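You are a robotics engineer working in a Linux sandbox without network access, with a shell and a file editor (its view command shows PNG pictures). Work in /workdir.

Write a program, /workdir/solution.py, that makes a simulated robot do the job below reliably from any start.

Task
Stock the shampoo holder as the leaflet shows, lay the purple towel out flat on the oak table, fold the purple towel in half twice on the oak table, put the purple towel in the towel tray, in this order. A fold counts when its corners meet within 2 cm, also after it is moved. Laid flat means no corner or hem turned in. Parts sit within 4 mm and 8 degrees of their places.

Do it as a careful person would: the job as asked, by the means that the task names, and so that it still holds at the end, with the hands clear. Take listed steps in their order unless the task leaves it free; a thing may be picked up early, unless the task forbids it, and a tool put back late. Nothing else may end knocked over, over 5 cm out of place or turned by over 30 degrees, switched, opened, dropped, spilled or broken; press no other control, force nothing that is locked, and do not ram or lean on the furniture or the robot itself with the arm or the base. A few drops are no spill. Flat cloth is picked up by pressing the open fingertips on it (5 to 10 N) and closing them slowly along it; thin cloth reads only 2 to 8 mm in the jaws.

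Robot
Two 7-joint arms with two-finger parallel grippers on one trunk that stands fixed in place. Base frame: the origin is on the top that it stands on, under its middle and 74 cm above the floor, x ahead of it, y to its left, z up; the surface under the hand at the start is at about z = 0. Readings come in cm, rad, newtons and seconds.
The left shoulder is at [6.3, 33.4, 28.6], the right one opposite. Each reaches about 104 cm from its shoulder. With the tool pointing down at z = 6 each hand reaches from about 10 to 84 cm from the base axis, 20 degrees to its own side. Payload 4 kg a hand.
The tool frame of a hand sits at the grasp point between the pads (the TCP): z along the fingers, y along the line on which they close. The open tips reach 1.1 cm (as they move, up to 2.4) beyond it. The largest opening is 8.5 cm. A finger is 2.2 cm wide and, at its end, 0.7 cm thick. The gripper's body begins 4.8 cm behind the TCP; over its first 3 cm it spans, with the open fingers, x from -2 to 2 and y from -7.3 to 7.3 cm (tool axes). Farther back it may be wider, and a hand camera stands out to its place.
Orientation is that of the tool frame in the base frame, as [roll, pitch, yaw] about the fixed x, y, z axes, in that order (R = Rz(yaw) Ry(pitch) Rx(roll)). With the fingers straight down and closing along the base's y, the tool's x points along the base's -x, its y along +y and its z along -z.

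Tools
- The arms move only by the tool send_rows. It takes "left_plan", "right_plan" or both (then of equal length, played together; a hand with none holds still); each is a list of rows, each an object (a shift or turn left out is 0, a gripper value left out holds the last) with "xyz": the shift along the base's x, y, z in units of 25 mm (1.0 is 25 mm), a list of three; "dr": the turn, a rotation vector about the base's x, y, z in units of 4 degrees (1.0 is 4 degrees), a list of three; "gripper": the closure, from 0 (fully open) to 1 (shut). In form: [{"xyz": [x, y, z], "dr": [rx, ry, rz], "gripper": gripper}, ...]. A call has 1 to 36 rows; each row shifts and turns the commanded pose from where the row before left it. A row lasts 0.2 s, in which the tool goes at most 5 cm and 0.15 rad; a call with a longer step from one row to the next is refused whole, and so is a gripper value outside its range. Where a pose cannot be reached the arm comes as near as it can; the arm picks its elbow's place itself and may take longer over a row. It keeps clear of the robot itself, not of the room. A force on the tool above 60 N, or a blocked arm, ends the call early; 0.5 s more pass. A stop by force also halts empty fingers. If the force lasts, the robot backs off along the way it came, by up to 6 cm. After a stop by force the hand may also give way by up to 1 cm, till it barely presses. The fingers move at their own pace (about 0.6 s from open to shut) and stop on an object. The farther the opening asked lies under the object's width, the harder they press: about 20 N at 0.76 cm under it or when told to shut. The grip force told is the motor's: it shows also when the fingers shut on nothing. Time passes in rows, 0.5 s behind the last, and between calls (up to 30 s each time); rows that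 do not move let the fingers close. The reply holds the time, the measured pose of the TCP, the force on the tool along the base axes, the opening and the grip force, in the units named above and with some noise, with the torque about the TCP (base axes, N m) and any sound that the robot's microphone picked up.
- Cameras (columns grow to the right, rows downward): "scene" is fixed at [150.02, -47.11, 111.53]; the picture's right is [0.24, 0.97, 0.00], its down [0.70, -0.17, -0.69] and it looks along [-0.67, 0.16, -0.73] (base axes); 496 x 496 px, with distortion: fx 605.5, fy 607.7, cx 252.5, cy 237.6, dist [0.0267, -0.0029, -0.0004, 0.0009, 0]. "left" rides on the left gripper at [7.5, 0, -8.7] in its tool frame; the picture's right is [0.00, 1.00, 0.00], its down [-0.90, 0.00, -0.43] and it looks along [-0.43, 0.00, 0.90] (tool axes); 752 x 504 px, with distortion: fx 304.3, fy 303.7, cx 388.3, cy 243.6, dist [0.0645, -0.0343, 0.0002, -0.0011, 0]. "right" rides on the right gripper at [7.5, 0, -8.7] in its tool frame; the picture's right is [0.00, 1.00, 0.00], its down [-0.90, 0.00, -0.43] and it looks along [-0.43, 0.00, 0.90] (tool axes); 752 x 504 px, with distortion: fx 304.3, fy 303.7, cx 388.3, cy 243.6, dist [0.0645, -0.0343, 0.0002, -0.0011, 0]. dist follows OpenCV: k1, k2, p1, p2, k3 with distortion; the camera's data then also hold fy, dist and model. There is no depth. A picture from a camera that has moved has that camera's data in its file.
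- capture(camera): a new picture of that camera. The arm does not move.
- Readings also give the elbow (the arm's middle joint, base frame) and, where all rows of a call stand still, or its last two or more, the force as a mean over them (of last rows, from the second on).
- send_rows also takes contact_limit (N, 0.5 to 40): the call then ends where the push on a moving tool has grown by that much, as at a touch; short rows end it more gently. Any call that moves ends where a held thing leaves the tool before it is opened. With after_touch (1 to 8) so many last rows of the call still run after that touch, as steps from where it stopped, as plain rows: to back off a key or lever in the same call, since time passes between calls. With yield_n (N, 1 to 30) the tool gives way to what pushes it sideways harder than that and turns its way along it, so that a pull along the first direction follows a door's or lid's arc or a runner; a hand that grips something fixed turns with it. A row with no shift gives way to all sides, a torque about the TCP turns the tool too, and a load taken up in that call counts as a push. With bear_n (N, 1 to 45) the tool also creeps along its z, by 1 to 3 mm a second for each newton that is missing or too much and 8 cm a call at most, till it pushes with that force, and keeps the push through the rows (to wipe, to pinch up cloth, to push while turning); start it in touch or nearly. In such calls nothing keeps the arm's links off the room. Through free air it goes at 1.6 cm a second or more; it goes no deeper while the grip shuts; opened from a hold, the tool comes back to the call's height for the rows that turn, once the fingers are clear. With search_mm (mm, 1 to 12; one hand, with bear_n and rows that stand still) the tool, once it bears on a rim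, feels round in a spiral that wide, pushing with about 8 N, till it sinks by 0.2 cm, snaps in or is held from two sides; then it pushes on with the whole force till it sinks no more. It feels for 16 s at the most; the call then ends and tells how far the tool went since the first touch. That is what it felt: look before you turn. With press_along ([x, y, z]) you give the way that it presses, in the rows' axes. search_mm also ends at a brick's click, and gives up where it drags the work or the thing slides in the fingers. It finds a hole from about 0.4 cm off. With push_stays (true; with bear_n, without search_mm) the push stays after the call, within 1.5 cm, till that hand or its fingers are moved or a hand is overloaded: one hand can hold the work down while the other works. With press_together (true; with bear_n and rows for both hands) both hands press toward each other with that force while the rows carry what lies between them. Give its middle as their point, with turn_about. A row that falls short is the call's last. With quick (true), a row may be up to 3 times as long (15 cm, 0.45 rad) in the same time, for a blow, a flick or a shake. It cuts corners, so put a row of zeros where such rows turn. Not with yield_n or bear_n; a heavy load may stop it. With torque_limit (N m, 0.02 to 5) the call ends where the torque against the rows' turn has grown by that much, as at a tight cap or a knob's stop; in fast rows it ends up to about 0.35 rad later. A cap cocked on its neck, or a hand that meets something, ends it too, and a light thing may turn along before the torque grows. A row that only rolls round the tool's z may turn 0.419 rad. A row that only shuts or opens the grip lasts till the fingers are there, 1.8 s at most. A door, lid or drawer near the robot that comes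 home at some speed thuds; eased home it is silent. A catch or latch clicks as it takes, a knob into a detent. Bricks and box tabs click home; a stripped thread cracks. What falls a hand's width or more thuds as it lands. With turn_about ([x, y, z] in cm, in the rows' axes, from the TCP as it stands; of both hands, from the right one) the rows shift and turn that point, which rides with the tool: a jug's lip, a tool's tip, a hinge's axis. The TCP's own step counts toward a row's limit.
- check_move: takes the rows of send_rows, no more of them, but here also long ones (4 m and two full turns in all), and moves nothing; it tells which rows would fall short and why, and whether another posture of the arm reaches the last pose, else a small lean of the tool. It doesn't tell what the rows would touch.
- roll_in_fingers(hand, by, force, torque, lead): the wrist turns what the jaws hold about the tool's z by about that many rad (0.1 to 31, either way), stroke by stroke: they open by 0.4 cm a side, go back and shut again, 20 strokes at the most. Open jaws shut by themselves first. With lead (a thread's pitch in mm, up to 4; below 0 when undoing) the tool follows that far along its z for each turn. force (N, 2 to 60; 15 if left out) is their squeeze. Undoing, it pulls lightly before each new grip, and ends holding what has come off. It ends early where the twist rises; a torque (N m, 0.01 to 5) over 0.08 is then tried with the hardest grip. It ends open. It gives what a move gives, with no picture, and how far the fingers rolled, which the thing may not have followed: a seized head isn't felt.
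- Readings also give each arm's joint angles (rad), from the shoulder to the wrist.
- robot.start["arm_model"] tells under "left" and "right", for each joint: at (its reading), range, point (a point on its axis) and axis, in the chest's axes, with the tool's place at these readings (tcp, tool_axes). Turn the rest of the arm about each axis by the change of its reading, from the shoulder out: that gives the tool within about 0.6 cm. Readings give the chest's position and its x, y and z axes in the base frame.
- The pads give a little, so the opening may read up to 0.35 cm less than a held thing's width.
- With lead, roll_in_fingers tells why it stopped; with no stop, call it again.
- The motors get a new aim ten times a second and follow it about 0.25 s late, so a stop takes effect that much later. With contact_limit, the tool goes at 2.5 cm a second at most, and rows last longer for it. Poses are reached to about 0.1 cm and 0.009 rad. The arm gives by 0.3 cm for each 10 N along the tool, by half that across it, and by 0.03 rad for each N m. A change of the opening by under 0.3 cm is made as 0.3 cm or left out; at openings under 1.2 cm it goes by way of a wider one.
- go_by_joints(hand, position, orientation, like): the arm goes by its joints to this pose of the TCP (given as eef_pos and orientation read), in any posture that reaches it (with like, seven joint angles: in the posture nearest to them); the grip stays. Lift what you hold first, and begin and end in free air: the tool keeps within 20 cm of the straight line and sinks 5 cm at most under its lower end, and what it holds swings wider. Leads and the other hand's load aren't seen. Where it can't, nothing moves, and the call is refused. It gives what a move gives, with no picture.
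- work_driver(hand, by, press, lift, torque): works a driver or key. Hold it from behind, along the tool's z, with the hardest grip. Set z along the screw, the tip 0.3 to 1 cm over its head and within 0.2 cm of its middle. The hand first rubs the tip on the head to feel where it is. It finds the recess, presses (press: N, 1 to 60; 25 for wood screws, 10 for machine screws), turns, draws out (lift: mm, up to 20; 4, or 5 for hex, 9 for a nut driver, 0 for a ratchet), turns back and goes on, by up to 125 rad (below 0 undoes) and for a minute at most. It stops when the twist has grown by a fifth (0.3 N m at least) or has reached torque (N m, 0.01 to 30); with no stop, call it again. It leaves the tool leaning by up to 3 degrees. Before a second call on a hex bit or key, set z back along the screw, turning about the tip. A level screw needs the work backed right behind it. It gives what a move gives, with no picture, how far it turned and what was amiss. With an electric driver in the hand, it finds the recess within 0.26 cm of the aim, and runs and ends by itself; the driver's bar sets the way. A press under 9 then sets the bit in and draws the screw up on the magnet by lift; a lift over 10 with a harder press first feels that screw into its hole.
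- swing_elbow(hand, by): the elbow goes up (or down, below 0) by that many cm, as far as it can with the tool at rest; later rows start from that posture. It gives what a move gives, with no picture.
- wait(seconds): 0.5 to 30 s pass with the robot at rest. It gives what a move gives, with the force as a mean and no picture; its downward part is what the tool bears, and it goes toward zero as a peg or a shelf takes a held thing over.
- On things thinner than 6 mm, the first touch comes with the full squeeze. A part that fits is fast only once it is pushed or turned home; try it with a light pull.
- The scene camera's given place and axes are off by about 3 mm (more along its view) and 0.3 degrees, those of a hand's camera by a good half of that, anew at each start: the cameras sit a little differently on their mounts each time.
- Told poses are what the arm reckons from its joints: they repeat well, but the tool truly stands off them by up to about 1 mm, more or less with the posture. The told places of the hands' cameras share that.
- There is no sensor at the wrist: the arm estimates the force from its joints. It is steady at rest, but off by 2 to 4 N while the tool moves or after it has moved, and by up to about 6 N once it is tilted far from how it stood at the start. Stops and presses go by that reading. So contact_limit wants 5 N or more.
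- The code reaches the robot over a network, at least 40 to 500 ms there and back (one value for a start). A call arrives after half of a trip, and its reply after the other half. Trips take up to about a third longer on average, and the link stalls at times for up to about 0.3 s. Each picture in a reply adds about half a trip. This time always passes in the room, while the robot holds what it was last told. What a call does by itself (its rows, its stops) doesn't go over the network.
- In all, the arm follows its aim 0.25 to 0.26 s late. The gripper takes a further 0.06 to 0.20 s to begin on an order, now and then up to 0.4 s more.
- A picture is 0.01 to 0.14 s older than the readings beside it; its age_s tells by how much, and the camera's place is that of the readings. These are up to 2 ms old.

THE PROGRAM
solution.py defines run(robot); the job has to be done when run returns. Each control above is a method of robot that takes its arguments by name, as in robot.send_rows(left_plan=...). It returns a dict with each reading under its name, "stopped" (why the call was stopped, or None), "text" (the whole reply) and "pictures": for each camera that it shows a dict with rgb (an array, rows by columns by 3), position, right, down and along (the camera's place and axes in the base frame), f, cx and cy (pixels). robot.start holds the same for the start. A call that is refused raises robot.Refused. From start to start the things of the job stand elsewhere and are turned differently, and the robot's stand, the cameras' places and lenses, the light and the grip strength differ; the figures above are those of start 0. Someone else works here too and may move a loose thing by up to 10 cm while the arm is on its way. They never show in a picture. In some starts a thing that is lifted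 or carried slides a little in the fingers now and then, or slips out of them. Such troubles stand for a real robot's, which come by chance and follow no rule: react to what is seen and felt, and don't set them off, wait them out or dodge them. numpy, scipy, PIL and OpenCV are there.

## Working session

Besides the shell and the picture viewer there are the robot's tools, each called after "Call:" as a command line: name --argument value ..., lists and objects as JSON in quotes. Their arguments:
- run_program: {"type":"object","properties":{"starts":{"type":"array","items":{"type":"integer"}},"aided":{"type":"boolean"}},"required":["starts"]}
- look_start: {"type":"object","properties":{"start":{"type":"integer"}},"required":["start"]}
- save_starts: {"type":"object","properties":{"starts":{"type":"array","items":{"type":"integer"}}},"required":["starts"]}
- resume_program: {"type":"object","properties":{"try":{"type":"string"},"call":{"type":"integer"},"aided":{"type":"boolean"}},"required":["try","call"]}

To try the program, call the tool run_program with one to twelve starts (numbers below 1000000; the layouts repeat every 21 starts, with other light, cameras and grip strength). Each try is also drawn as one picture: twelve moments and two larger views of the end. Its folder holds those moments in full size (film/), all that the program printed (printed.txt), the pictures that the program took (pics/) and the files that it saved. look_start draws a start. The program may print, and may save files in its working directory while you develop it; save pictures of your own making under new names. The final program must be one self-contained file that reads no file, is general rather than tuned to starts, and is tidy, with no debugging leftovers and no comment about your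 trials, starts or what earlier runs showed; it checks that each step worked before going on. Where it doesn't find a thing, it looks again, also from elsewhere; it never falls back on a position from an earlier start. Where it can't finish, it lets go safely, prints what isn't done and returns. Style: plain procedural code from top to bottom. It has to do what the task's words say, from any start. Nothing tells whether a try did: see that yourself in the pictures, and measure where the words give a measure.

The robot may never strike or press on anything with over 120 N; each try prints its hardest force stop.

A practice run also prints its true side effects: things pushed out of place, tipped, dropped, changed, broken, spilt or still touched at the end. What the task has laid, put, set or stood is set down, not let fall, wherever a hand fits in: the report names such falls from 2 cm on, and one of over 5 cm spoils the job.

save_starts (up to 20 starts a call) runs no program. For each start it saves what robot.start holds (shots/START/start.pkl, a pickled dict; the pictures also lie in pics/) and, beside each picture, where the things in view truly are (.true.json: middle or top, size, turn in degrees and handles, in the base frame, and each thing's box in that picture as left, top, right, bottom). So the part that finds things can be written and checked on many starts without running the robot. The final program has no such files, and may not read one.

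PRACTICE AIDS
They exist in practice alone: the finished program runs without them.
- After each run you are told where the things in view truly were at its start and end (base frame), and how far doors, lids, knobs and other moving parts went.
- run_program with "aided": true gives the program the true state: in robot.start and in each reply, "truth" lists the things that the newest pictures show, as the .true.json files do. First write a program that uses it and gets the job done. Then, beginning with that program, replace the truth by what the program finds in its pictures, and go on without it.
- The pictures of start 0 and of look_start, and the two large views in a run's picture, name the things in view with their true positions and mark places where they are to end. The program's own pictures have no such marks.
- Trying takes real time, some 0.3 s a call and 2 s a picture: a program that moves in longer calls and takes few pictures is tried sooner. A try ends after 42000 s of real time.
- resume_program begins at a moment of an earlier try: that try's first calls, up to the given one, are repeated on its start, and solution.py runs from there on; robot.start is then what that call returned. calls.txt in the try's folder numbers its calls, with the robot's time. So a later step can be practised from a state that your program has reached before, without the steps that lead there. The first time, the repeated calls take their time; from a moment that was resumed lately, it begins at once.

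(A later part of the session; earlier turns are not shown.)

Call:
run_program --starts '[127,128,132,134,135,136,137,138,139,141,145,143]' --aided true

```text
start 127: the program ran to its end; ended at 916 s after 432 calls; force stops 0; side effects: none; picture: runs/028_start127/film.png
truly, at the start (base frame, cm): shampoo holder middle [50.1, -29.2, 1.5], turned -70.0 degrees; small shampoo bottle middle [71.2, -28.0, 5.8], turned 10.0 degrees; small rinse bottle middle [64.3, -33.6, 5.8], turned 174.0 degrees; scalp tonic bottle middle [46.9, -13.5, 5.8], turned 113.0 degrees; small mask tub middle [64.9, -45.0, 2.1], turned -85.0 degrees; scalp brush middle [76.7, -3.6, 2.4], turned -68.0 degrees; purple towel middle [64.3, 11.5, 2.1], its own corners [[67.2, 12.3, 0.3], [72.4, 5.2, 2.8], [70.3, 4.5, 4.1], [46.3, 11.0, 0.7]], 31% lying open; oak table top [49.8, 9.0, 0.0], turned 90.0 degrees; towel tray top [68.0, 45.5, 0.5], turned 90.0 degrees; shampoo holder leaflet middle [27.8, -25.0, 13.3], turned 94.0 degrees
truly, at the end (base frame, cm): shampoo holder middle [50.1, -29.2, 1.5], turned -70.0 degrees; small shampoo bottle middle [71.2, -28.0, 5.8], turned 10.0 degrees; small rinse bottle middle [64.3, -33.6, 5.8], turned 174.0 degrees; scalp tonic bottle middle [46.9, -13.5, 5.8], turned 113.0 degrees; small mask tub middle [64.9, -45.0, 2.1], turned -85.0 degrees; scalp brush middle [76.7, -3.6, 2.4], turned -68.0 degrees; purple towel middle [29.6, 38.1, 0.3], its own corners [[42.5, 16.5, 0.3], [16.1, 16.7, 0.3], [16.1, 59.7, 1.4], [42.4, 60.1, 0.3]], 100% lying open; oak table top [49.8, 9.0, 0.0], turned 90.0 degrees; towel tray top [68.0, 45.5, 0.5], turned 90.0 degrees; shampoo holder leaflet middle [27.8, -25.0, 13.3], turned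 94.0 degrees

start 128: the program ran to its end; ended at 936 s after 495 calls; force stops 0; side effects: none; picture: runs/028_start128/film.png
truly, at the start (base frame, cm): shampoo holder middle [57.8, -24.8, 1.5], turned -141.0 degrees; small shampoo bottle middle [62.6, -3.7, 5.8], turned 175.0 degrees; small rinse bottle middle [73.7, -34.7, 5.8], turned -20.0 degrees; scalp tonic bottle middle [49.6, 1.6, 5.8], turned -165.0 degrees; small mask tub middle [75.1, -11.6, 2.1], turned 146.0 degrees; scalp brush middle [75.5, -25.8, 2.4], turned 100.0 degrees; purple towel middle [59.7, 17.1, 2.2], its own corners [[63.6, 16.7, 0.3], [65.7, 8.3, 2.5], [63.6, 8.0, 3.9], [42.9, 22.4, 0.7]], 29% lying open; oak table top [49.8, 19.0, 0.0], turned 90.0 degrees; towel tray top [68.0, 55.5, 0.5], turned 90.0 degrees; shampoo holder leaflet middle [33.6, -8.6, 13.3], turned 92.0 degrees
truly, at the end (base frame, cm): shampoo holder middle [57.8, -24.8, 1.5], turned -141.0 degrees; small shampoo bottle middle [62.6, -3.7, 5.8], turned 175.0 degrees; small rinse bottle middle [73.7, -34.7, 5.8], turned -20.0 degrees; scalp tonic bottle middle [49.6, 1.6, 5.8], turned -165.0 degrees; small mask tub middle [75.1, -11.6, 2.1], turned 146.0 degrees; scalp brush middle [75.5, -25.8, 2.4], turned 100.0 degrees; purple towel middle [31.2, 40.5, 0.4], its own corners [[19.1, 18.3, 0.8], [45.2, 19.8, 0.3], [41.2, 62.7, 0.3], [16.9, 60.9, 1.5]], 97% lying open; oak table top [49.8, 19.0, 0.0], turned 90.0 degrees; towel tray top [68.0, 55.5, 0.5], turned 90.0 degrees; shampoo holder leaflet middle [33.6, -8.6, 13.3], turned 92.0 degrees

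start 132: the program ran to its end; ended at 947 s after 470 calls; force stops 0; side effects: none; picture: runs/028_start132/film.png
truly, at the start (base frame, cm): shampoo holder middle [56.6, -16.7, 1.5], turned -129.0 degrees; small shampoo bottle middle [83.9, -24.4, 5.8], turned 129.0 degrees; small rinse bottle middle [46.7, -34.1, 5.8], turned -75.0 degrees; scalp tonic bottle middle [76.5, -29.5, 5.8], turned -37.0 degrees; small mask tub middle [62.8, -33.1, 2.1], turned -77.0 degrees; scalp brush middle [74.3, -39.1, 2.4], turned -149.0 degrees; purple towel middle [66.2, 6.5, 2.1], its own corners [[69.6, 7.5, 0.3], [74.8, 0.0, 3.2], [72.4, -1.0, 4.5], [49.1, 8.1, 0.7]], 29% lying open; oak table top [49.8, 4.0, 0.0], turned 90.0 degrees; towel tray top [68.0, 40.5, 0.5], turned 90.0 degrees; shampoo holder leaflet middle [31.5, -19.6, 13.3], turned 90.0 degrees; towel tray middle [68.0, 40.5, 1.1], turned 90.0 degrees
truly, at the end (base frame, cm): shampoo holder middle [56.6, -16.7, 1.5], turned -129.0 degrees; small shampoo bottle middle [83.9, -24.4, 5.8], turned 129.0 degrees; small rinse bottle middle [46.7, -34.1, 5.8], turned -75.0 degrees; scalp tonic bottle middle [76.5, -29.5, 5.8], turned -37.0 degrees; small mask tub middle [62.8, -33.1, 2.1], turned -77.0 degrees; scalp brush middle [74.3, -39.1, 2.4], turned -149.0 degrees; purple towel middle [30.6, 37.1, 0.3], its own corners [[17.9, 14.8, 0.8], [44.2, 15.8, 0.3], [42.6, 59.4, 0.3], [16.4, 57.4, 1.1]], 99% lying open; oak table top [49.8, 4.0, 0.0], turned 90.0 degrees; towel tray top [68.0, 40.5, 0.5], turned 90.0 degrees; shampoo holder leaflet middle [31.5, -19.6, 13.3], turned 90.0 degrees

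start 134: the program ran to its end; ended at 933 s after 518 calls; force stops 0; side effects: none; picture: runs/028_start134/film.png
truly, at the start (base frame, cm): shampoo holder middle [49.6, -29.7, 1.5], turned -79.0 degrees; small shampoo bottle middle [80.9, -43.6, 5.8], turned 7.0 degrees; small rinse bottle middle [75.0, -50.2, 5.8], turned -126.0 degrees; scalp tonic bottle middle [66.7, -37.0, 5.8], turned 169.0 degrees; small mask tub middle [74.8, -21.6, 2.1], turned -6.0 degrees; scalp brush middle [65.1, -24.4, 2.4], turned 51.0 degrees; purple towel middle [61.4, 1.9, 2.1], its own corners [[64.5, 2.7, 0.3], [70.1, -4.0, 2.2], [68.1, -4.8, 5.0], [44.0, -0.8, 0.8]], 31% lying open; oak table top [49.8, 4.0, 0.0], turned 90.0 degrees; towel tray top [68.0, 40.5, 0.5], turned 90.0 degrees; shampoo holder leaflet middle [26.6, -28.5, 13.3], turned 90.0 degrees
truly, at the end (base frame, cm): shampoo holder middle [49.6, -29.7, 1.5], turned -79.0 degrees; small shampoo bottle middle [80.9, -43.6, 5.8], turned 7.0 degrees; small rinse bottle middle [75.0, -50.2, 5.8], turned -126.0 degrees; scalp tonic bottle middle [66.7, -37.0, 5.8], turned 169.0 degrees; small mask tub middle [74.8, -21.6, 2.1], turned -6.0 degrees; scalp brush middle [65.1, -24.4, 2.4], turned 51.0 degrees; purple towel middle [35.3, 37.4, 0.7], its own corners [[42.3, 57.9, 0.9], [39.7, 59.5, 0.3], [40.8, 16.6, 1.6], [42.1, 15.2, 1.0]], 53% lying open; oak table top [49.8, 4.0, 0.0], turned 90.0 degrees; towel tray top [68.0, 40.5, 0.5], turned 90.0 degrees; towel tray middle [68.0, 40.5, 1.1], turned 90.0 degrees

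start 135: the program ran to its end; ended at 938 s after 520 calls; force stops 0; side effects: none; picture: runs/028_start135/film.png
truly, at the start (base frame, cm): shampoo holder middle [55.1, -7.7, 1.5], turned -173.0 degrees; small shampoo bottle middle [80.9, -20.1, 5.8], turned 145.0 degrees; small rinse bottle middle [68.6, -23.3, 5.8], turned 115.0 degrees; scalp tonic bottle middle [64.9, -34.2, 5.8], turned 108.0 degrees; small mask tub middle [68.9, -1.9, 2.1], turned -178.0 degrees; scalp brush middle [77.1, -29.9, 2.4], turned 63.0 degrees; purple towel middle [61.9, 10.1, 2.0], its own corners [[65.4, 10.2, 0.3], [67.9, 2.0, 2.8], [66.5, 2.3, 4.6], [45.0, 14.5, 0.8]], 31% lying open; oak table top [49.8, 14.0, 0.0], turned 90.0 degrees; towel tray top [68.0, 50.5, 0.5], turned 90.0 degrees; shampoo holder leaflet middle [27.1, -6.5, 13.3], turned 90.0 degrees
truly, at the end (base frame, cm): shampoo holder middle [55.1, -7.7, 1.5], turned -173.0 degrees; small shampoo bottle middle [80.9, -20.1, 5.8], turned 145.0 degrees; small rinse bottle middle [68.6, -23.3, 5.8], turned 115.0 degrees; scalp tonic bottle middle [64.9, -34.2, 5.8], turned 108.0 degrees; small mask tub middle [68.9, -1.9, 2.1], turned -178.0 degrees; scalp brush middle [77.1, -29.9, 2.4], turned 63.0 degrees; purple towel middle [28.8, 45.6, 1.0], its own corners [[33.2, 27.6, 0.3], [19.2, 22.9, 1.3], [21.5, 65.6, 0.9], [21.4, 66.1, 0.3]], 56% lying open; oak table top [49.8, 14.0, 0.0], turned 90.0 degrees; towel tray top [68.0, 50.5, 0.5], turned 90.0 degrees; shampoo holder leaflet middle [27.1, -6.5, 13.3], turned 90.0 degrees

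start 136: the program ran to its end; ended at 970 s after 543 calls; force stops 0; side effects: none; picture: runs/028_start136/film.png
truly, at the start (base frame, cm): shampoo holder middle [50.8, -27.5, 1.5], turned 178.0 degrees; small shampoo bottle middle [71.0, -54.4, 5.8], turned 102.0 degrees; small rinse bottle middle [71.0, -37.8, 5.8], turned -63.0 degrees; scalp tonic bottle middle [85.0, -29.6, 5.8], turned -78.0 degrees; small mask tub middle [63.1, -14.8, 2.1], turned -160.0 degrees; scalp brush middle [70.9, -27.8, 2.4], turned -139.0 degrees; purple towel middle [64.5, 3.7, 2.1], its own corners [[68.3, 3.8, 0.3], [71.1, -4.7, 3.2], [68.5, -5.1, 4.4], [47.8, 8.6, 0.7]], 29% lying open; oak table top [49.7, -1.0, 0.0], turned 90.0 degrees; towel tray top [68.0, 35.5, 0.5], turned 90.0 degrees; shampoo holder leaflet middle [29.1, -20.1, 13.3], turned 91.0 degrees; towel tray middle [68.0, 35.5, 1.1], turned 90.0 degrees
truly, at the end (base frame, cm): shampoo holder middle [50.8, -27.5, 1.5], turned 178.0 degrees; small shampoo bottle middle [71.0, -54.4, 5.8], turned 102.0 degrees; small rinse bottle middle [71.0, -37.8, 5.8], turned -63.0 degrees; scalp tonic bottle middle [85.0, -29.6, 5.8], turned -78.0 degrees; small mask tub middle [63.1, -14.8, 2.1], turned -160.0 degrees; scalp brush middle [70.9, -27.8, 2.4], turned -139.0 degrees; purple towel middle [28.1, 31.7, 0.6], its own corners [[18.5, 10.8, 0.3], [20.6, 11.1, 1.3], [26.6, 53.7, 1.1], [23.5, 54.0, 0.3]], 55% lying open; oak table top [49.7, -1.0, 0.0], turned 90.0 degrees; towel tray top [68.0, 35.5, 0.5], turned 90.0 degrees; towel tray middle [68.0, 35.5, 1.1], turned 90.0 degrees

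start 137: the program ran to its end; ended at 934 s after 479 calls; force stops 0; side effects: none; picture: runs/028_start137/film.png
truly, at the start (base frame, cm): shampoo holder middle [59.5, -30.3, 1.5], turned -149.0 degrees; small shampoo bottle middle [66.3, -5.4, 5.8], turned -154.0 degrees; small rinse bottle middle [53.6, -2.2, 5.8], turned 33.0 degrees; scalp tonic bottle middle [77.1, -24.8, 5.8], turned -65.0 degrees; small mask tub middle [76.9, -13.8, 2.1], turned -24.0 degrees; scalp brush middle [78.8, -37.5, 2.4], turned 57.0 degrees; purple towel middle [60.2, 8.9, 2.1], its own corners [[63.6, 9.1, 0.3], [66.8, 1.3, 3.3], [64.2, 0.2, 4.4], [43.1, 13.9, 0.8]], 30% lying open; oak table top [49.8, 9.0, 0.0], turned 90.0 degrees; towel tray top [68.0, 45.5, 0.5], turned 90.0 degrees; shampoo holder leaflet middle [26.8, -11.4, 13.3], turned 93.0 degrees
truly, at the end (base frame, cm): shampoo holder middle [59.5, -30.3, 1.5], turned -149.0 degrees; small shampoo bottle middle [66.3, -5.4, 5.8], turned -154.0 degrees; small rinse bottle middle [53.6, -2.2, 5.8], turned 33.0 degrees; scalp tonic bottle middle [77.1, -24.8, 5.8], turned -65.0 degrees; small mask tub middle [76.9, -13.8, 2.1], turned -24.0 degrees; scalp brush middle [78.8, -37.5, 2.4], turned 57.0 degrees; purple towel middle [30.9, 40.4, 0.3], its own corners [[44.0, 18.9, 0.3], [18.0, 18.8, 0.3], [16.9, 61.4, 0.7], [43.3, 62.8, 0.3]], 99% lying open; oak table top [49.8, 9.0, 0.0], turned 90.0 degrees; towel tray top [68.0, 45.5, 0.5], turned 90.0 degrees; shampoo holder leaflet middle [26.8, -11.4, 13.3], turned 93.0 degrees

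start 138: the program ran to its end; ended at 924 s after 394 calls; force stops 0; side effects: none; picture: runs/028_start138/film.png
truly, at the start (base frame, cm): shampoo holder middle [49.7, -35.6, 1.5], turned -96.0 degrees; small shampoo bottle middle [50.4, -16.1, 5.8], turned -6.0 degrees; small rinse bottle middle [67.4, -37.8, 5.8], turned -93.0 degrees; scalp tonic bottle middle [86.1, -24.5, 5.8], turned 149.0 degrees; small mask tub middle [67.5, -27.4, 2.1], turned 160.0 degrees; scalp brush middle [62.9, -52.2, 2.4], turned -82.0 degrees; purple towel middle [61.7, -3.5, 2.1], its own corners [[64.2, -1.7, 0.3], [71.9, -8.1, 1.2], [70.1, -8.3, 4.8], [45.5, -8.7, 0.7]], 29% lying open; oak table top [49.8, -1.0, 0.0], turned 90.0 degrees; towel tray top [68.0, 35.5, 0.5], turned 90.0 degrees; towel tray middle [68.0, 35.5, 1.1], turned 90.0 degrees
truly, at the end (base frame, cm): shampoo holder middle [49.7, -35.6, 1.5], turned -96.0 degrees; small shampoo bottle middle [50.4, -16.1, 5.8], turned -6.0 degrees; small rinse bottle middle [67.4, -37.8, 5.8], turned -93.0 degrees; scalp tonic bottle middle [86.1, -24.5, 5.8], turned 149.0 degrees; small mask tub middle [67.5, -27.4, 2.1], turned 160.0 degrees; scalp brush middle [62.9, -52.2, 2.4], turned -82.0 degrees; purple towel middle [31.9, 32.8, 0.5], its own corners [[43.4, 10.9, 0.3], [17.4, 12.2, 0.3], [27.1, 49.5, 0.3], [45.7, 53.0, 1.0]], 92% lying open; oak table top [49.8, -1.0, 0.0], turned 90.0 degrees; towel tray top [68.0, 35.5, 0.5], turned 90.0 degrees; towel tray middle [68.0, 35.5, 1.1], turned 90.0 degrees; shampoo holder leaflet middle [28.3, -25.3, 13.3], turned 96.0 degrees

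start 139: the program ran to its end; ended at 904 s after 451 calls; force stops 0; side effects: none; picture: runs/028_start139/film.png
truly, at the start (base frame, cm): shampoo holder middle [51.8, -18.1, 1.5], turned -31.0 degrees; small shampoo bottle middle [74.7, -21.3, 5.8], turned 55.0 degrees; small rinse bottle middle [65.0, -33.8, 5.8], turned 133.0 degrees; scalp tonic bottle middle [58.0, -1.1, 5.8], turned -32.0 degrees; small mask tub middle [67.5, -46.6, 2.1], turned -95.0 degrees; scalp brush middle [70.4, -10.6, 2.4], turned 153.0 degrees; purple towel middle [61.2, 14.9, 2.1], its own corners [[64.0, 16.2, 0.3], [70.8, 10.0, 1.8], [69.2, 9.5, 4.8], [44.6, 10.6, 0.7]], 30% lying open; oak table top [49.8, 9.0, 0.0], turned 90.0 degrees; towel tray top [68.0, 45.5, 0.5], turned 90.0 degrees; shampoo holder leaflet middle [26.7, -9.9, 13.3], turned 97.0 degrees
truly, at the end (base frame, cm): shampoo holder middle [51.8, -18.1, 1.5], turned -31.0 degrees; small shampoo bottle middle [74.7, -21.3, 5.8], turned 55.0 degrees; small rinse bottle middle [65.0, -33.8, 5.8], turned 133.0 degrees; scalp tonic bottle middle [58.0, -1.1, 5.8], turned -32.0 degrees; small mask tub middle [67.5, -46.6, 2.1], turned -95.0 degrees; scalp brush middle [70.4, -10.6, 2.4], turned 153.0 degrees; purple towel middle [31.3, 41.7, 0.3], its own corners [[18.9, 19.2, 0.9], [45.1, 20.5, 0.3], [43.1, 64.3, 0.3], [16.9, 62.4, 0.7]], 99% lying open; oak table top [49.8, 9.0, 0.0], turned 90.0 degrees; towel tray top [68.0, 45.5, 0.5], turned 90.0 degrees; shampoo holder leaflet middle [26.7, -9.9, 13.3], turned 97.0 degrees

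start 141: the program ran to its end; ended at 927 s after 476 calls; force stops 0; side effects: none; picture: runs/028_start141/film.png
truly, at the start (base frame, cm): shampoo holder middle [58.6, -35.8, 1.5], turned 5.0 degrees; small shampoo bottle middle [86.5, -22.2, 5.8], turned 2.0 degrees; small rinse bottle middle [71.3, -47.3, 5.8], turned -13.0 degrees; scalp tonic bottle middle [76.7, -30.5, 5.8], turned -22.0 degrees; small mask tub middle [75.8, -40.0, 2.1], turned 119.0 degrees; scalp brush middle [57.3, -15.6, 2.4], turned 60.0 degrees; purple towel middle [69.7, 7.9, 2.2], its own corners [[72.3, 7.9, 0.3], [76.9, -0.3, 2.6], [75.2, 0.3, 5.2], [52.4, 9.2, 0.8]], 31% lying open; oak table top [54.8, 4.0, 0.0], turned 90.0 degrees; towel tray top [73.0, 40.5, 0.5], turned 90.0 degrees; shampoo holder leaflet middle [33.2, -15.1, 13.3], turned 91.0 degrees
truly, at the end (base frame, cm): shampoo holder middle [58.6, -35.8, 1.5], turned 5.0 degrees; small shampoo bottle middle [86.5, -22.2, 5.8], turned 2.0 degrees; small rinse bottle middle [71.3, -47.3, 5.8], turned -13.0 degrees; scalp tonic bottle middle [76.7, -30.5, 5.8], turned -22.0 degrees; small mask tub middle [75.8, -40.0, 2.1], turned 119.0 degrees; scalp brush middle [57.3, -15.6, 2.4], turned 60.0 degrees; purple towel middle [39.9, 34.5, 0.7], its own corners [[46.8, 12.2, 0.3], [44.5, 13.3, 1.3], [43.3, 56.7, 0.8], [48.1, 55.4, 0.3]], 56% lying open; oak table top [54.8, 4.0, 0.0], turned 90.0 degrees; towel tray top [73.0, 40.5, 0.5], turned 90.0 degrees; towel tray middle [73.0, 40.5, 1.1], turned 90.0 degrees

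start 145: the program ran to its end; ended at 956 s after 531 calls; force stops 0; side effects: basin towel is still touched; picture: runs/028_start145/film.png
truly, at the start (base frame, cm): shampoo holder middle [60.0, -21.4, 1.5], turned 177.0 degrees; small shampoo bottle middle [76.0, -16.2, 5.8], turned -100.0 degrees; small rinse bottle middle [74.4, -27.2, 5.8], turned 44.0 degrees; scalp tonic bottle middle [67.9, 0.2, 5.8], turned 43.0 degrees; small mask tub middle [69.7, -39.3, 2.1], turned 120.0 degrees; scalp brush middle [85.6, -22.8, 2.4], turned -139.0 degrees; purple towel middle [63.3, 19.8, 2.1], its own corners [[66.5, 21.6, 0.3], [73.1, 15.6, 2.9], [71.1, 14.3, 4.4], [46.1, 16.3, 0.8]], 29% lying open; oak table top [54.8, 14.0, 0.0], turned 90.0 degrees; towel tray top [73.0, 50.5, 0.5], turned 90.0 degrees; shampoo holder leaflet middle [37.0, -15.0, 13.3], turned 87.0 degrees
truly, at the end (base frame, cm): shampoo holder middle [60.0, -21.4, 1.5], turned 177.0 degrees; small shampoo bottle middle [76.0, -16.2, 5.8], turned -100.0 degrees; small rinse bottle middle [74.4, -27.2, 5.8], turned 44.0 degrees; scalp tonic bottle middle [67.9, 0.2, 5.8], turned 43.0 degrees; small mask tub middle [69.7, -39.3, 2.1], turned 120.0 degrees; scalp brush middle [85.6, -22.8, 2.4], turned -139.0 degrees; purple towel middle [38.8, 40.5, 0.7], its own corners [[46.1, 19.9, 0.9], [47.7, 19.1, 1.1], [43.6, 62.3, 0.3], [40.8, 62.8, 0.7]], 54% lying open; oak table top [54.8, 14.0, 0.0], turned 90.0 degrees; towel tray top [73.0, 50.5, 0.5], turned 90.0 degrees; shampoo holder leaflet middle [37.0, -15.0, 13.3], turned 87.0 degrees

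start 143: the program ran to its end; ended at 932 s after 429 calls; force stops 0; side effects: none; picture: runs/028_start143/film.png
truly, at the start (base frame, cm): shampoo holder middle [59.3, -43.9, 1.5], turned 17.0 degrees; small shampoo bottle middle [84.6, -35.4, 5.8], turned -161.0 degrees; small rinse bottle middle [70.8, -20.9, 5.8], turned -116.0 degrees; scalp tonic bottle middle [81.2, -25.8, 5.8], turned -43.0 degrees; small mask tub middle [53.8, -19.9, 2.1], turned -89.0 degrees; scalp brush middle [75.8, -49.0, 2.4], turned -22.0 degrees; purple towel middle [39.3, -10.7, 2.1], its own corners [[40.5, -8.2, 0.3], [50.1, -10.1, 2.3], [48.8, -10.5, 5.2], [28.0, -23.7, 0.8]], 30% lying open; oak table top [28.8, -22.1, 0.0], turned 135.0 degrees; towel tray top [15.9, 16.6, 0.5], turned 135.0 degrees; shampoo holder leaflet middle [34.3, -57.8, 13.3], turned 130.0 degrees
truly, at the end (base frame, cm): shampoo holder middle [59.3, -43.9, 1.5], turned 17.0 degrees; small shampoo bottle middle [84.6, -35.4, 5.8], turned -161.0 degrees; small rinse bottle middle [70.8, -20.9, 5.8], turned -116.0 degrees; scalp tonic bottle middle [81.2, -25.8, 5.8], turned -43.0 degrees; small mask tub middle [53.8, -19.9, 2.1], turned -89.0 degrees; scalp brush middle [75.8, -49.0, 2.4], turned -22.0 degrees; purple towel middle [41.9, -8.9, 0.8], its own corners [[66.1, -14.3, 0.4], [51.7, -30.8, 0.3], [20.9, -3.2, 0.3], [34.3, 15.0, 0.3]], 92% lying open; oak table top [28.8, -22.1, 0.0], turned 135.0 degrees; towel tray top [15.9, 16.6, 0.5], turned 135.0 degrees; towel tray middle [15.9, 16.6, 1.1], turned 135.0 degrees
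```

```bash
cd /workdir && grep -h -B6 SAMPLE runs/028_*/log.txt | grep -E "press|SAMPLE" | cut -c1-170 | head -260; grep -h TROUBLE runs/028_*/log.txt | cut -d']' -f2 | sort | uniq -c
```

```text
[261]    press 0.38 [-1.0, -1.2, 11.6]
[271] SAMPLE 0 1 left [6.22, 0.5, -0.38, 1.3] [0.79, 0.79] [-0.89, 0.17] [-0.69, -0.13]
[285]    press 0.46 [-0.9, 2.1, 13.1]
[297] SAMPLE 0 -1 left [6.65, 0.27, -0.34, 0.6] [0.77, 0.77] [0.44, 0.31] [-1.16, -1.88]
[316]    press 0.09 [-1.5, 0.0, 3.0]
[326] SAMPLE 1 1 left [5.69, 0.74, -0.11, 1.3] [0.97, 0.97] [-0.57, 0.37] [-0.99, -0.05]
[340]    press 0.57 [-0.2, 2.9, 15.4]
[350] SAMPLE 1 -1 left [6.85, 0.28, -0.51, 1.3] [0.79, 0.77] [0.21, -0.47] [-1.08, -2.04]
[552]    press 0.4 [-1.6, 1.8, 9.8]
[565] SAMPLE 0 1 left [7.29, 0.94, -0.59, 0.6] [0.88, 0.84] [-0.55, 0.08] [-0.94, -0.2]
[581]    press 0.06 [-0.6, 0.3, 2.1]
[591] SAMPLE 0 -1 left [5.84, 0.82, -0.1, 1.3] [0.92, 0.88] [0.85, 1.03] [0.04, 0.23]
[610]    press 0.24 [0.5, -0.8, 5.3]
[620] SAMPLE 1 1 left [6.03, 0.81, -0.27, 1.3] [0.77, 0.77] [-1.12, -0.45] [-1.44, -1.14]
[773]    press 0.44 [-1.7, 1.7, 12.0]
[783] SAMPLE 0 1 left [4.84, 0.89, -0.62, 0.6] [0.97, 0.88] [-0.39, 0.3] [-0.8, 0.3]
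[800]    press 0.43 [-0.9, 0.1, 10.9]
[810] SAMPLE 0 -1 left [4.96, 0.52, -0.46, 1.3] [0.88, 0.79] [0.62, 0.48] [0.23, 0.19]
[829]    press 0.31 [-2.3, 0.2, 7.3]
[840] SAMPLE 1 1 left [5.78, 0.97, -0.44, 0.6] [0.73, 0.73] [-1.36, -0.41] [-1.46, -1.11]
[854]    press 0.47 [-1.6, -1.5, 10.9]
[865] SAMPLE 1 -1 left [4.8, 0.88, -0.61, 0.6] [0.88, 0.88] [-0.21, -0.54] [-0.9, -0.23]
[310]    press 0.61 [-3.5, -2.1, 15.4]
[320] SAMPLE 0 1 left [6.97, 0.37, -0.61, 0.6] [0.76, 0.76] [-0.1, 0.37] [-0.59, -1.02]
[340]    press 0.7 [-1.5, -2.8, 11.1]
[349] SAMPLE 0 -1 right [4.57, 0.87, -0.78, 0.6] [0.89, 0.84] [0.92, 1.54] [0.31, 0.83]
[373]    press 0.57 [-0.5, -2.4, 13.4]
[381] SAMPLE 1 1 left [6.64, 0.17, -0.37, 1.3] [0.79, 0.79] [0.27, -0.2] [-1.33, -1.59]
[402]    press 0.43 [0.5, -2.4, 6.6]
[409] SAMPLE 1 -1 right [6.24, 0.84, -0.49, 1.3] [0.84, 0.79] [0.89, 1.54] [0.69, 1.04]
[637]    press 0.42 [-0.7, -3.6, 5.0]
[646] SAMPLE 0 1 right [6.95, 0.98, -0.5, 0.6] [0.84, 0.84] [-0.46, 0.76] [-0.65, 0.76]
[664]    press 0.67 [-1.6, -0.6, 13.4]
[673] SAMPLE 0 -1 left [4.85, 0.64, -0.74, 1.3] [0.43, 0.43] [1.05, 0.21] [0.24, -0.89]
[694]    press 0.65 [-0.2, -2.6, 9.4]
[707] SAMPLE 1 1 right [6.91, 0.58, -0.7, 0.6] [0.79, 0.79] [-0.88, 0.53] [-1.07, 0.33]
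[727]    press 0.23 [-0.9, 1.9, 6.9]
[735] SAMPLE 1 -1 left [6.88, 0.8, -0.32, 1.3] [0.72, 0.65] [0.63, -0.49] [-0.07, -0.99]
[511]    press 0.32 [-1.0, 1.3, 10.0]
[520] SAMPLE 0 1 left [7.07, 0.48, -0.33, 0.6] [0.79, 0.79] [-0.17, 1.13] [-0.77, 0.23]
[532]    press 0.55 [-1.6, -0.3, 12.5]
[540] SAMPLE 0 -1 left [6.31, 0.63, -0.59, 1.3] [0.89, 0.79] [1.17, 0.47] [0.37, 1.07]
[553]    press 0.15 [-1.0, 1.9, 4.9]
[562] SAMPLE 1 1 left [5.75, 0.8, -0.15, 0.6] [0.73, 0.69] [-0.9, 0.36] [-0.99, -0.32]
[574]    press 0.14 [-0.3, 0.9, 0.5]
[582] SAMPLE 1 -1 left [4.81, 0.93, -0.14, 1.3] [0.96, 0.92] [-0.61, -0.23] [-0.81, -0.94]
[272]    press 0.28 [-1.5, 1.4, 8.4]
[281] SAMPLE 0 1 left [5.42, 0.3, -0.12, 0.6] [0.96, 0.96] [-0.35, 0.31] [-0.46, 0.31]
[292]    press 0.57 [-0.3, 2.4, 13.6]
[301] SAMPLE 0 -1 left [6.08, 0.23, -0.52, 0.6] [0.81, 0.72] [0.29, -0.25] [-2.01, -2.45]
[314]    press 0.19 [-0.6, -1.8, 4.7]
[322] SAMPLE 1 1 left [5.75, 0.88, -0.28, 1.3] [0.93, 0.87] [-0.57, 0.19] [-1.27, -0.52]
[333]    press 0.0 [-0.5, 1.0, 0.0]
[342] SAMPLE 1 -1 left [6.55, 0.92, -0.09, 0.6] [0.84, 0.81] [0.35, -0.08] [0.26, -0.38]
[512]    press 0.15 [-0.7, -1.7, 3.6]
[520] SAMPLE 0 1 left [7.15, 0.94, -0.26, 1.3] [0.75, 0.75] [-0.25, 0.18] [-0.56, -0.83]
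[532]    press 0.52 [-1.5, -0.4, 14.1]
[541] SAMPLE 0 -1 left [5.16, 0.58, -0.57, 0.6] [0.87, 0.81] [0.85, 1.02] [0.46, 0.73]
[554]    press 0.64 [-3.3, -1.7, 16.3]
[562] SAMPLE 1 1 left [4.44, 0.47, -0.66, 0.6] [0.75, 0.72] [0.06, 0.16] [0.07, -0.04]
[573]    press 0.26 [-1.0, -0.8, 7.9]
[582] SAMPLE 1 -1 left [5.97, 0.96, -0.39, 0.6] [0.75, 0.72] [-1.21, -0.91] [-1.41, -1.32]
[316]    press 0.44 [-1.0, -0.7, 7.8]
[325] SAMPLE 0 1 left [5.9, 0.39, -0.34, 0.6] [1.29, 0.92] [-0.4, -0.23] [-0.39, -0.53]
[343]    press 0.21 [-1.5, -0.7, 4.0]
[352] SAMPLE 0 -1 right [7.15, 0.64, -0.19, 0.6] [1.09, 0.96] [0.64, 0.58] [1.48, 2.69]
[371]    press 0.22 [-1.1, 0.3, 5.3]
[379] SAMPLE 1 1 left [4.76, 0.97, -0.26, 1.3] [0.63, 0.63] [-0.48, -0.66] [-0.78, -0.86]
[396]    press 0.23 [-0.2, -0.7, 3.8]
[406] SAMPLE 1 -1 right [6.84, 0.62, -0.18, 0.6] [0.92, 0.82] [0.89, 1.89] [-0.48, -0.31]
[520]    press 0.53 [-4.0, -1.8, 10.7]
[528] SAMPLE 0 1 left [6.87, 0.32, -0.51, 1.3] [0.89, 0.82] [-0.58, -0.37] [-1.28, -1.07]
[545]    press 0.41 [-0.5, -0.6, 5.3]
[554] SAMPLE 0 -1 right [7.02, 0.58, -0.42, 1.3] [1.09, 0.82] [1.23, 1.81] [1.23, 1.91]
[572]    press 0.52 [-2.4, 0.3, 10.4]
[580] SAMPLE 1 1 left [6.19, 0.71, -0.67, 1.3] [1.06, 0.96] [-0.82, -0.62] [-1.22, -1.02]
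[599]    press 0.48 [-0.2, -0.6, 6.0]
[608] SAMPLE 1 -1 right [5.94, 0.71, -0.51, 0.6] [0.82, 0.82] [0.02, 0.62] [-0.18, 0.12]
[725]    press 0.54 [-0.4, -2.2, 12.2]
[736] SAMPLE 0 1 left [6.68, 0.59, -0.66, 0.6] [0.92, 0.82] [-0.76, -0.01] [-1.39, -1.08]
[750]    press 0.46 [-1.8, 1.2, 13.9]
[758] SAMPLE 0 -1 left [4.39, 0.33, -0.44, 1.3] [0.73, 0.63] [1.38, 1.58] [0.81, 0.75]
[772]    press 0.57 [-1.5, 0.3, 10.4]
[780] SAMPLE 1 1 left [6.27, 0.67, -0.7, 1.3] [0.96, 0.76] [-0.64, -0.42] [-1.13, -1.21]
[800]    press 0.59 [-0.1, -2.0, 7.6]
[810] SAMPLE 1 -1 right [7.25, 0.56, -0.6, 0.6] [0.99, 0.92] [1.4, 1.43] [1.52, 1.72]
[366]    press 0.3 [-0.4, 0.8, 7.9]
[375] SAMPLE 0 1 left [6.17, 0.47, -0.29, 0.6] [0.91, 0.87] [-0.33, 0.28] [-0.51, -0.11]
[386]    press 0.26 [-2.3, -1.8, 6.5]
[395] SAMPLE 0 -1 left [5.56, 0.64, -0.3, 1.3] [0.84, 0.8] [0.37, 0.63] [-0.39, -0.01]
[408]    press 0.33 [-1.0, -1.9, 9.6]
[418] SAMPLE 1 1 left [6.14, 0.7, -0.41, 0.6] [0.84, 0.84] [-0.3, 0.02] [-1.04, -0.12]
[428]    press 0.15 [-2.3, 0.0, 3.9]
[438] SAMPLE 1 -1 left [7.09, 0.94, -0.24, 0.6] [0.84, 0.84] [1.04, 1.08] [0.39, 0.95]
[600]    press 0.13 [-0.4, 0.5, 6.6]
[609] SAMPLE 0 1 left [5.22, 0.75, -0.22, 0.6] [1.18, 1.18] [-0.73, 0.21] [-0.75, -0.09]
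[623]    press 0.57 [-1.6, 0.5, 12.7]
[632] SAMPLE 0 -1 left [5.69, 0.62, -0.63, 0.6] [0.95, 0.8] [0.84, 0.07] [0.38, 0.09]
[646]    press 0.68 [-3.5, 0.1, 17.9]
[654] SAMPLE 1 1 left [5.62, 0.61, -0.79, 0.6] [1.06, 0.87] [-0.26, 0.65] [-0.8, -0.14]
[665]    press 0.5 [-1.2, 2.3, 12.6]
[674] SAMPLE 1 -1 left [5.77, 0.98, -0.79, 1.3] [0.99, 0.84] [0.67, -0.05] [0.25, 0.49]
[890]    press 0.58 [-0.5, -1.3, 9.7]
[899] SAMPLE 0 1 right [5.04, 0.79, -0.61, 0.6] [0.87, 0.87] [-0.56, 0.2] [-0.92, -0.39]
[918]    press 0.17 [-0.2, 0.0, 4.7]
[927] SAMPLE 0 -1 left [5.44, 0.95, -0.19, 1.3] [0.84, 0.76] [0.72, 0.65] [0.07, -0.05]
[940]    press 0.11 [0.1, -0.4, 3.1]
[949] SAMPLE 1 1 left [5.57, 0.51, -0.12, 0.6] [0.87, 0.87] [-0.76, -0.21] [-1.06, -0.51]
[961]    press 0.32 [-1.5, 1.8, 8.9]
[970] SAMPLE 1 -1 left [5.44, 0.84, -0.44, 1.3] [0.84, 0.72] [0.07, -0.16] [-0.56, -0.62]
[444]    press 0.5 [-1.1, 0.0, 12.8]
[453] SAMPLE 0 1 left [5.97, 0.63, -0.63, 0.6] [1.32, 0.97] [-0.46, 0.16] [-0.88, 0.13]
[466]    press 0.14 [-0.7, 0.7, 4.1]
[474] SAMPLE 0 -1 left [4.62, 0.82, -0.15, 1.3] [0.67, 0.67] [0.61, 0.53] [0.26, -0.27]
[488]    press 0.36 [-0.9, -1.1, 8.0]
[497] SAMPLE 1 1 left [7.12, 0.69, -0.46, 1.3] [0.8, 0.8] [-1.34, -0.4] [0.68, -0.69]
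[508]    press 0.16 [-1.9, 0.3, 6.0]
[517] SAMPLE 1 -1 left [4.82, 0.51, -0.1, 0.6] [1.41, 1.41] [0.46, -0.19] [0.44, -0.29]
[696]    press 0.29 [-1.4, -0.5, 7.9]
[707] SAMPLE 0 1 left [6.93, 0.77, -0.41, 0.6] [0.97, 0.92] [-0.65, 0.36] [-1.17, -0.35]
[718]    press 0.29 [-1.8, -0.4, 6.1]
[727] SAMPLE 0 -1 left [6.88, 0.44, -0.25, 1.3] [0.88, 0.84] [0.76, 0.5] [0.57, 0.32]
[741]    press 0.45 [-1.4, 1.8, 8.3]
[750] SAMPLE 1 1 left [4.79, 0.93, -0.64, 0.6] [0.88, 0.8] [-0.87, -0.25] [-0.8, -0.27]
[762]    press 0.46 [-1.1, -0.2, 14.8]
[770] SAMPLE 1 -1 left [6.4, 0.74, -0.59, 1.3] [0.92, 0.88] [-0.13, -0.47] [-0.64, -0.77]
[317]    press 0.49 [-2.1, -1.6, 12.4]
[330] SAMPLE 0 1 left [4.48, 0.51, -0.46, 0.6] [0.68, 0.64] [-1.12, 0.19] [-0.82, -0.41]
[349]    press 0.49 [-1.3, 2.0, 7.4]
[358] SAMPLE 0 -1 right [6.67, 0.32, -0.4, 0.6] [0.77, 0.77] [0.22, 0.31] [0.12, -0.2]
[378]    press 0.58 [-2.4, -2.6, 12.1]
[387] SAMPLE 1 1 left [5.85, 0.6, -0.66, 0.6] [0.97, 0.79] [-0.52, -0.11] [-1.02, -0.61]
[405]    press 0.54 [-2.3, -1.7, 10.4]
[415] SAMPLE 1 -1 right [7.03, 0.61, -0.57, 0.6] [0.84, 0.77] [0.78, 0.66] [0.57, 0.36]
[595]    press 0.07 [0.6, 2.1, 1.1]
[605] SAMPLE 0 1 right [5.86, 0.82, -0.1, 0.6] [0.97, 0.97] [-0.65, 0.55] [-0.85, 0.25]
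[531]    press 0.48 [-1.3, 0.7, 10.8]
[540] SAMPLE 0 1 left [5.98, 0.45, -0.52, 0.6] [0.78, 0.7] [0.23, 1.18] [0.01, 1.07]
[554]    press 0.6 [-5.2, 0.6, 14.9]
[564] SAMPLE 0 -1 left [4.74, 0.79, -0.78, 0.6] [0.93, 0.48] [1.1, -0.18] [0.63, -0.38]
[582]    press 0.43 [-4.1, -0.2, 12.3]
[590] SAMPLE 1 1 left [4.31, 0.59, -0.48, 1.3] [0.85, 0.7] [-0.75, 0.41] [-0.86, 0.1]
[610]    press 0.6 [-2.2, 1.2, 11.5]
[618] SAMPLE 1 -1 left [5.59, 0.66, -0.7, 1.3] [0.96, 0.7] [0.0, -0.89] [0.0, -1.19]
[842]    press 0.26 [1.1, 0.1, 6.1]
[850] SAMPLE 0 1 left [6.66, 0.66, -0.3, 1.3] [0.89, 0.89] [-0.9, 0.22] [-1.0, -0.38]
[873]    press 0.3 [-2.0, 1.0, 9.0]
[882] SAMPLE 0 -1 left [6.29, 0.65, -0.34, 0.6] [1.0, 0.89] [0.71, -0.21] [0.52, -0.71]
[896]    press 0.21 [-0.5, -1.5, 5.0]
[906] SAMPLE 1 1 left [5.2, 0.89, -0.24, 0.6] [0.96, 0.93] [-0.79, 0.01] [-1.09, 0.11]
[917]    press 0.36 [-0.6, 1.3, 9.2]
[927] SAMPLE 1 -1 left [6.32, 0.6, -0.37, 1.3] [0.89, 0.89] [0.61, -0.59] [0.41, -0.89]
[288]    press 0.13 [-1.6, 0.6, 1.3]
[296] SAMPLE 0 1 right [6.75, 0.94, -0.19, 1.3] [0.76, 0.76] [-0.19, 0.39] [-0.19, -0.11]
[313]    press 0.23 [0.6, -1.9, 4.9]
[326] SAMPLE 0 -1 left [4.54, 0.84, -0.25, 0.6] [0.85, 0.85] [0.59, 0.61] [0.2, 0.11]
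[350]    press 0.51 [-3.2, -2.9, 9.7]
[358] SAMPLE 1 1 right [5.15, 0.85, -0.61, 0.6] [0.85, 0.76] [-0.42, 0.01] [-0.71, -0.28]
[376]    press 0.41 [-0.4, -2.0, 9.5]
[385] SAMPLE 1 -1 left [5.63, 0.33, -0.24, 0.6] [0.68, 0.65] [0.44, 0.31] [0.43, 0.31]
[499]    press 0.31 [0.4, 0.4, 6.6]
[507] SAMPLE 0 1 left [5.04, 0.4, -0.22, 1.3] [0.79, 0.76] [-0.57, 0.06] [-0.58, -0.16]
[519]    press 0.33 [-0.3, 0.1, 6.9]
[528] SAMPLE 0 -1 left [4.93, 0.58, -0.32, 1.3] [0.68, 0.49] [0.87, 0.65] [0.8, 0.15]
[543]    press 0.13 [-0.7, -1.1, 2.7]
[551] SAMPLE 1 1 left [5.04, 0.64, -0.09, 1.3] [0.95, 0.92] [-0.58, -0.06] [-0.68, -0.36]
[563]    press 0.56 [-0.5, 2.3, 9.4]
[572] SAMPLE 1 -1 left [7.21, 0.88, -0.74, 0.6] [1.08, 0.85] [0.88, 0.24] [-0.04, -0.64]
[704]    press 0.75 [-1.0, -0.6, 15.3]
[712] SAMPLE 0 1 left [4.46, 0.43, -0.73, 1.3] [0.56, 0.43] [-0.35, 0.73] [-0.53, -0.08]
[729]    press 0.45 [0.0, -3.9, 5.9]
[737] SAMPLE 0 -1 right [4.77, 0.61, -0.5, 1.3] [0.72, 0.68] [0.94, 0.57] [0.81, 0.28]
[757]    press 0.38 [-1.4, 1.8, 7.8]
[766] SAMPLE 1 1 left [5.32, 0.9, -0.49, 0.6] [1.15, 1.01] [0.23, 0.84] [-0.6, 0.42]
[782]    press 0.39 [-0.7, -1.6, 4.3]
[793] SAMPLE 1 -1 right [7.24, 0.93, -0.49, 0.6] [0.92, 0.85] [0.64, 0.24] [0.23, -0.01]
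[910]    press 0.39 [0.3, -0.8, 8.5]
[919] SAMPLE 0 1 left [7.12, 0.94, -0.51, 0.6] [1.04, 1.04] [-0.43, 0.83] [-0.59, 0.54]
[932]    press 0.34 [0.2, 0.3, 7.9]
[941] SAMPLE 0 -1 left [5.04, 0.73, -0.4, 1.3] [0.68, 0.65] [1.78, 0.7] [-0.43, -1.05]
      3  TROUBLE send_rows was refused: row 8 steps farther than a row can; nothing moved
      1  TROUBLE send_rows was refused: row 9 steps farther than a row can; nothing moved
      1  TROUBLE the right hand did not arrive
      1  TROUBLE the right hand has no free way
      4  TROUBLE the towel is not in the fingers
      2  TROUBLE the towel is not where it was
      1  TROUBLE the towel slipped
```

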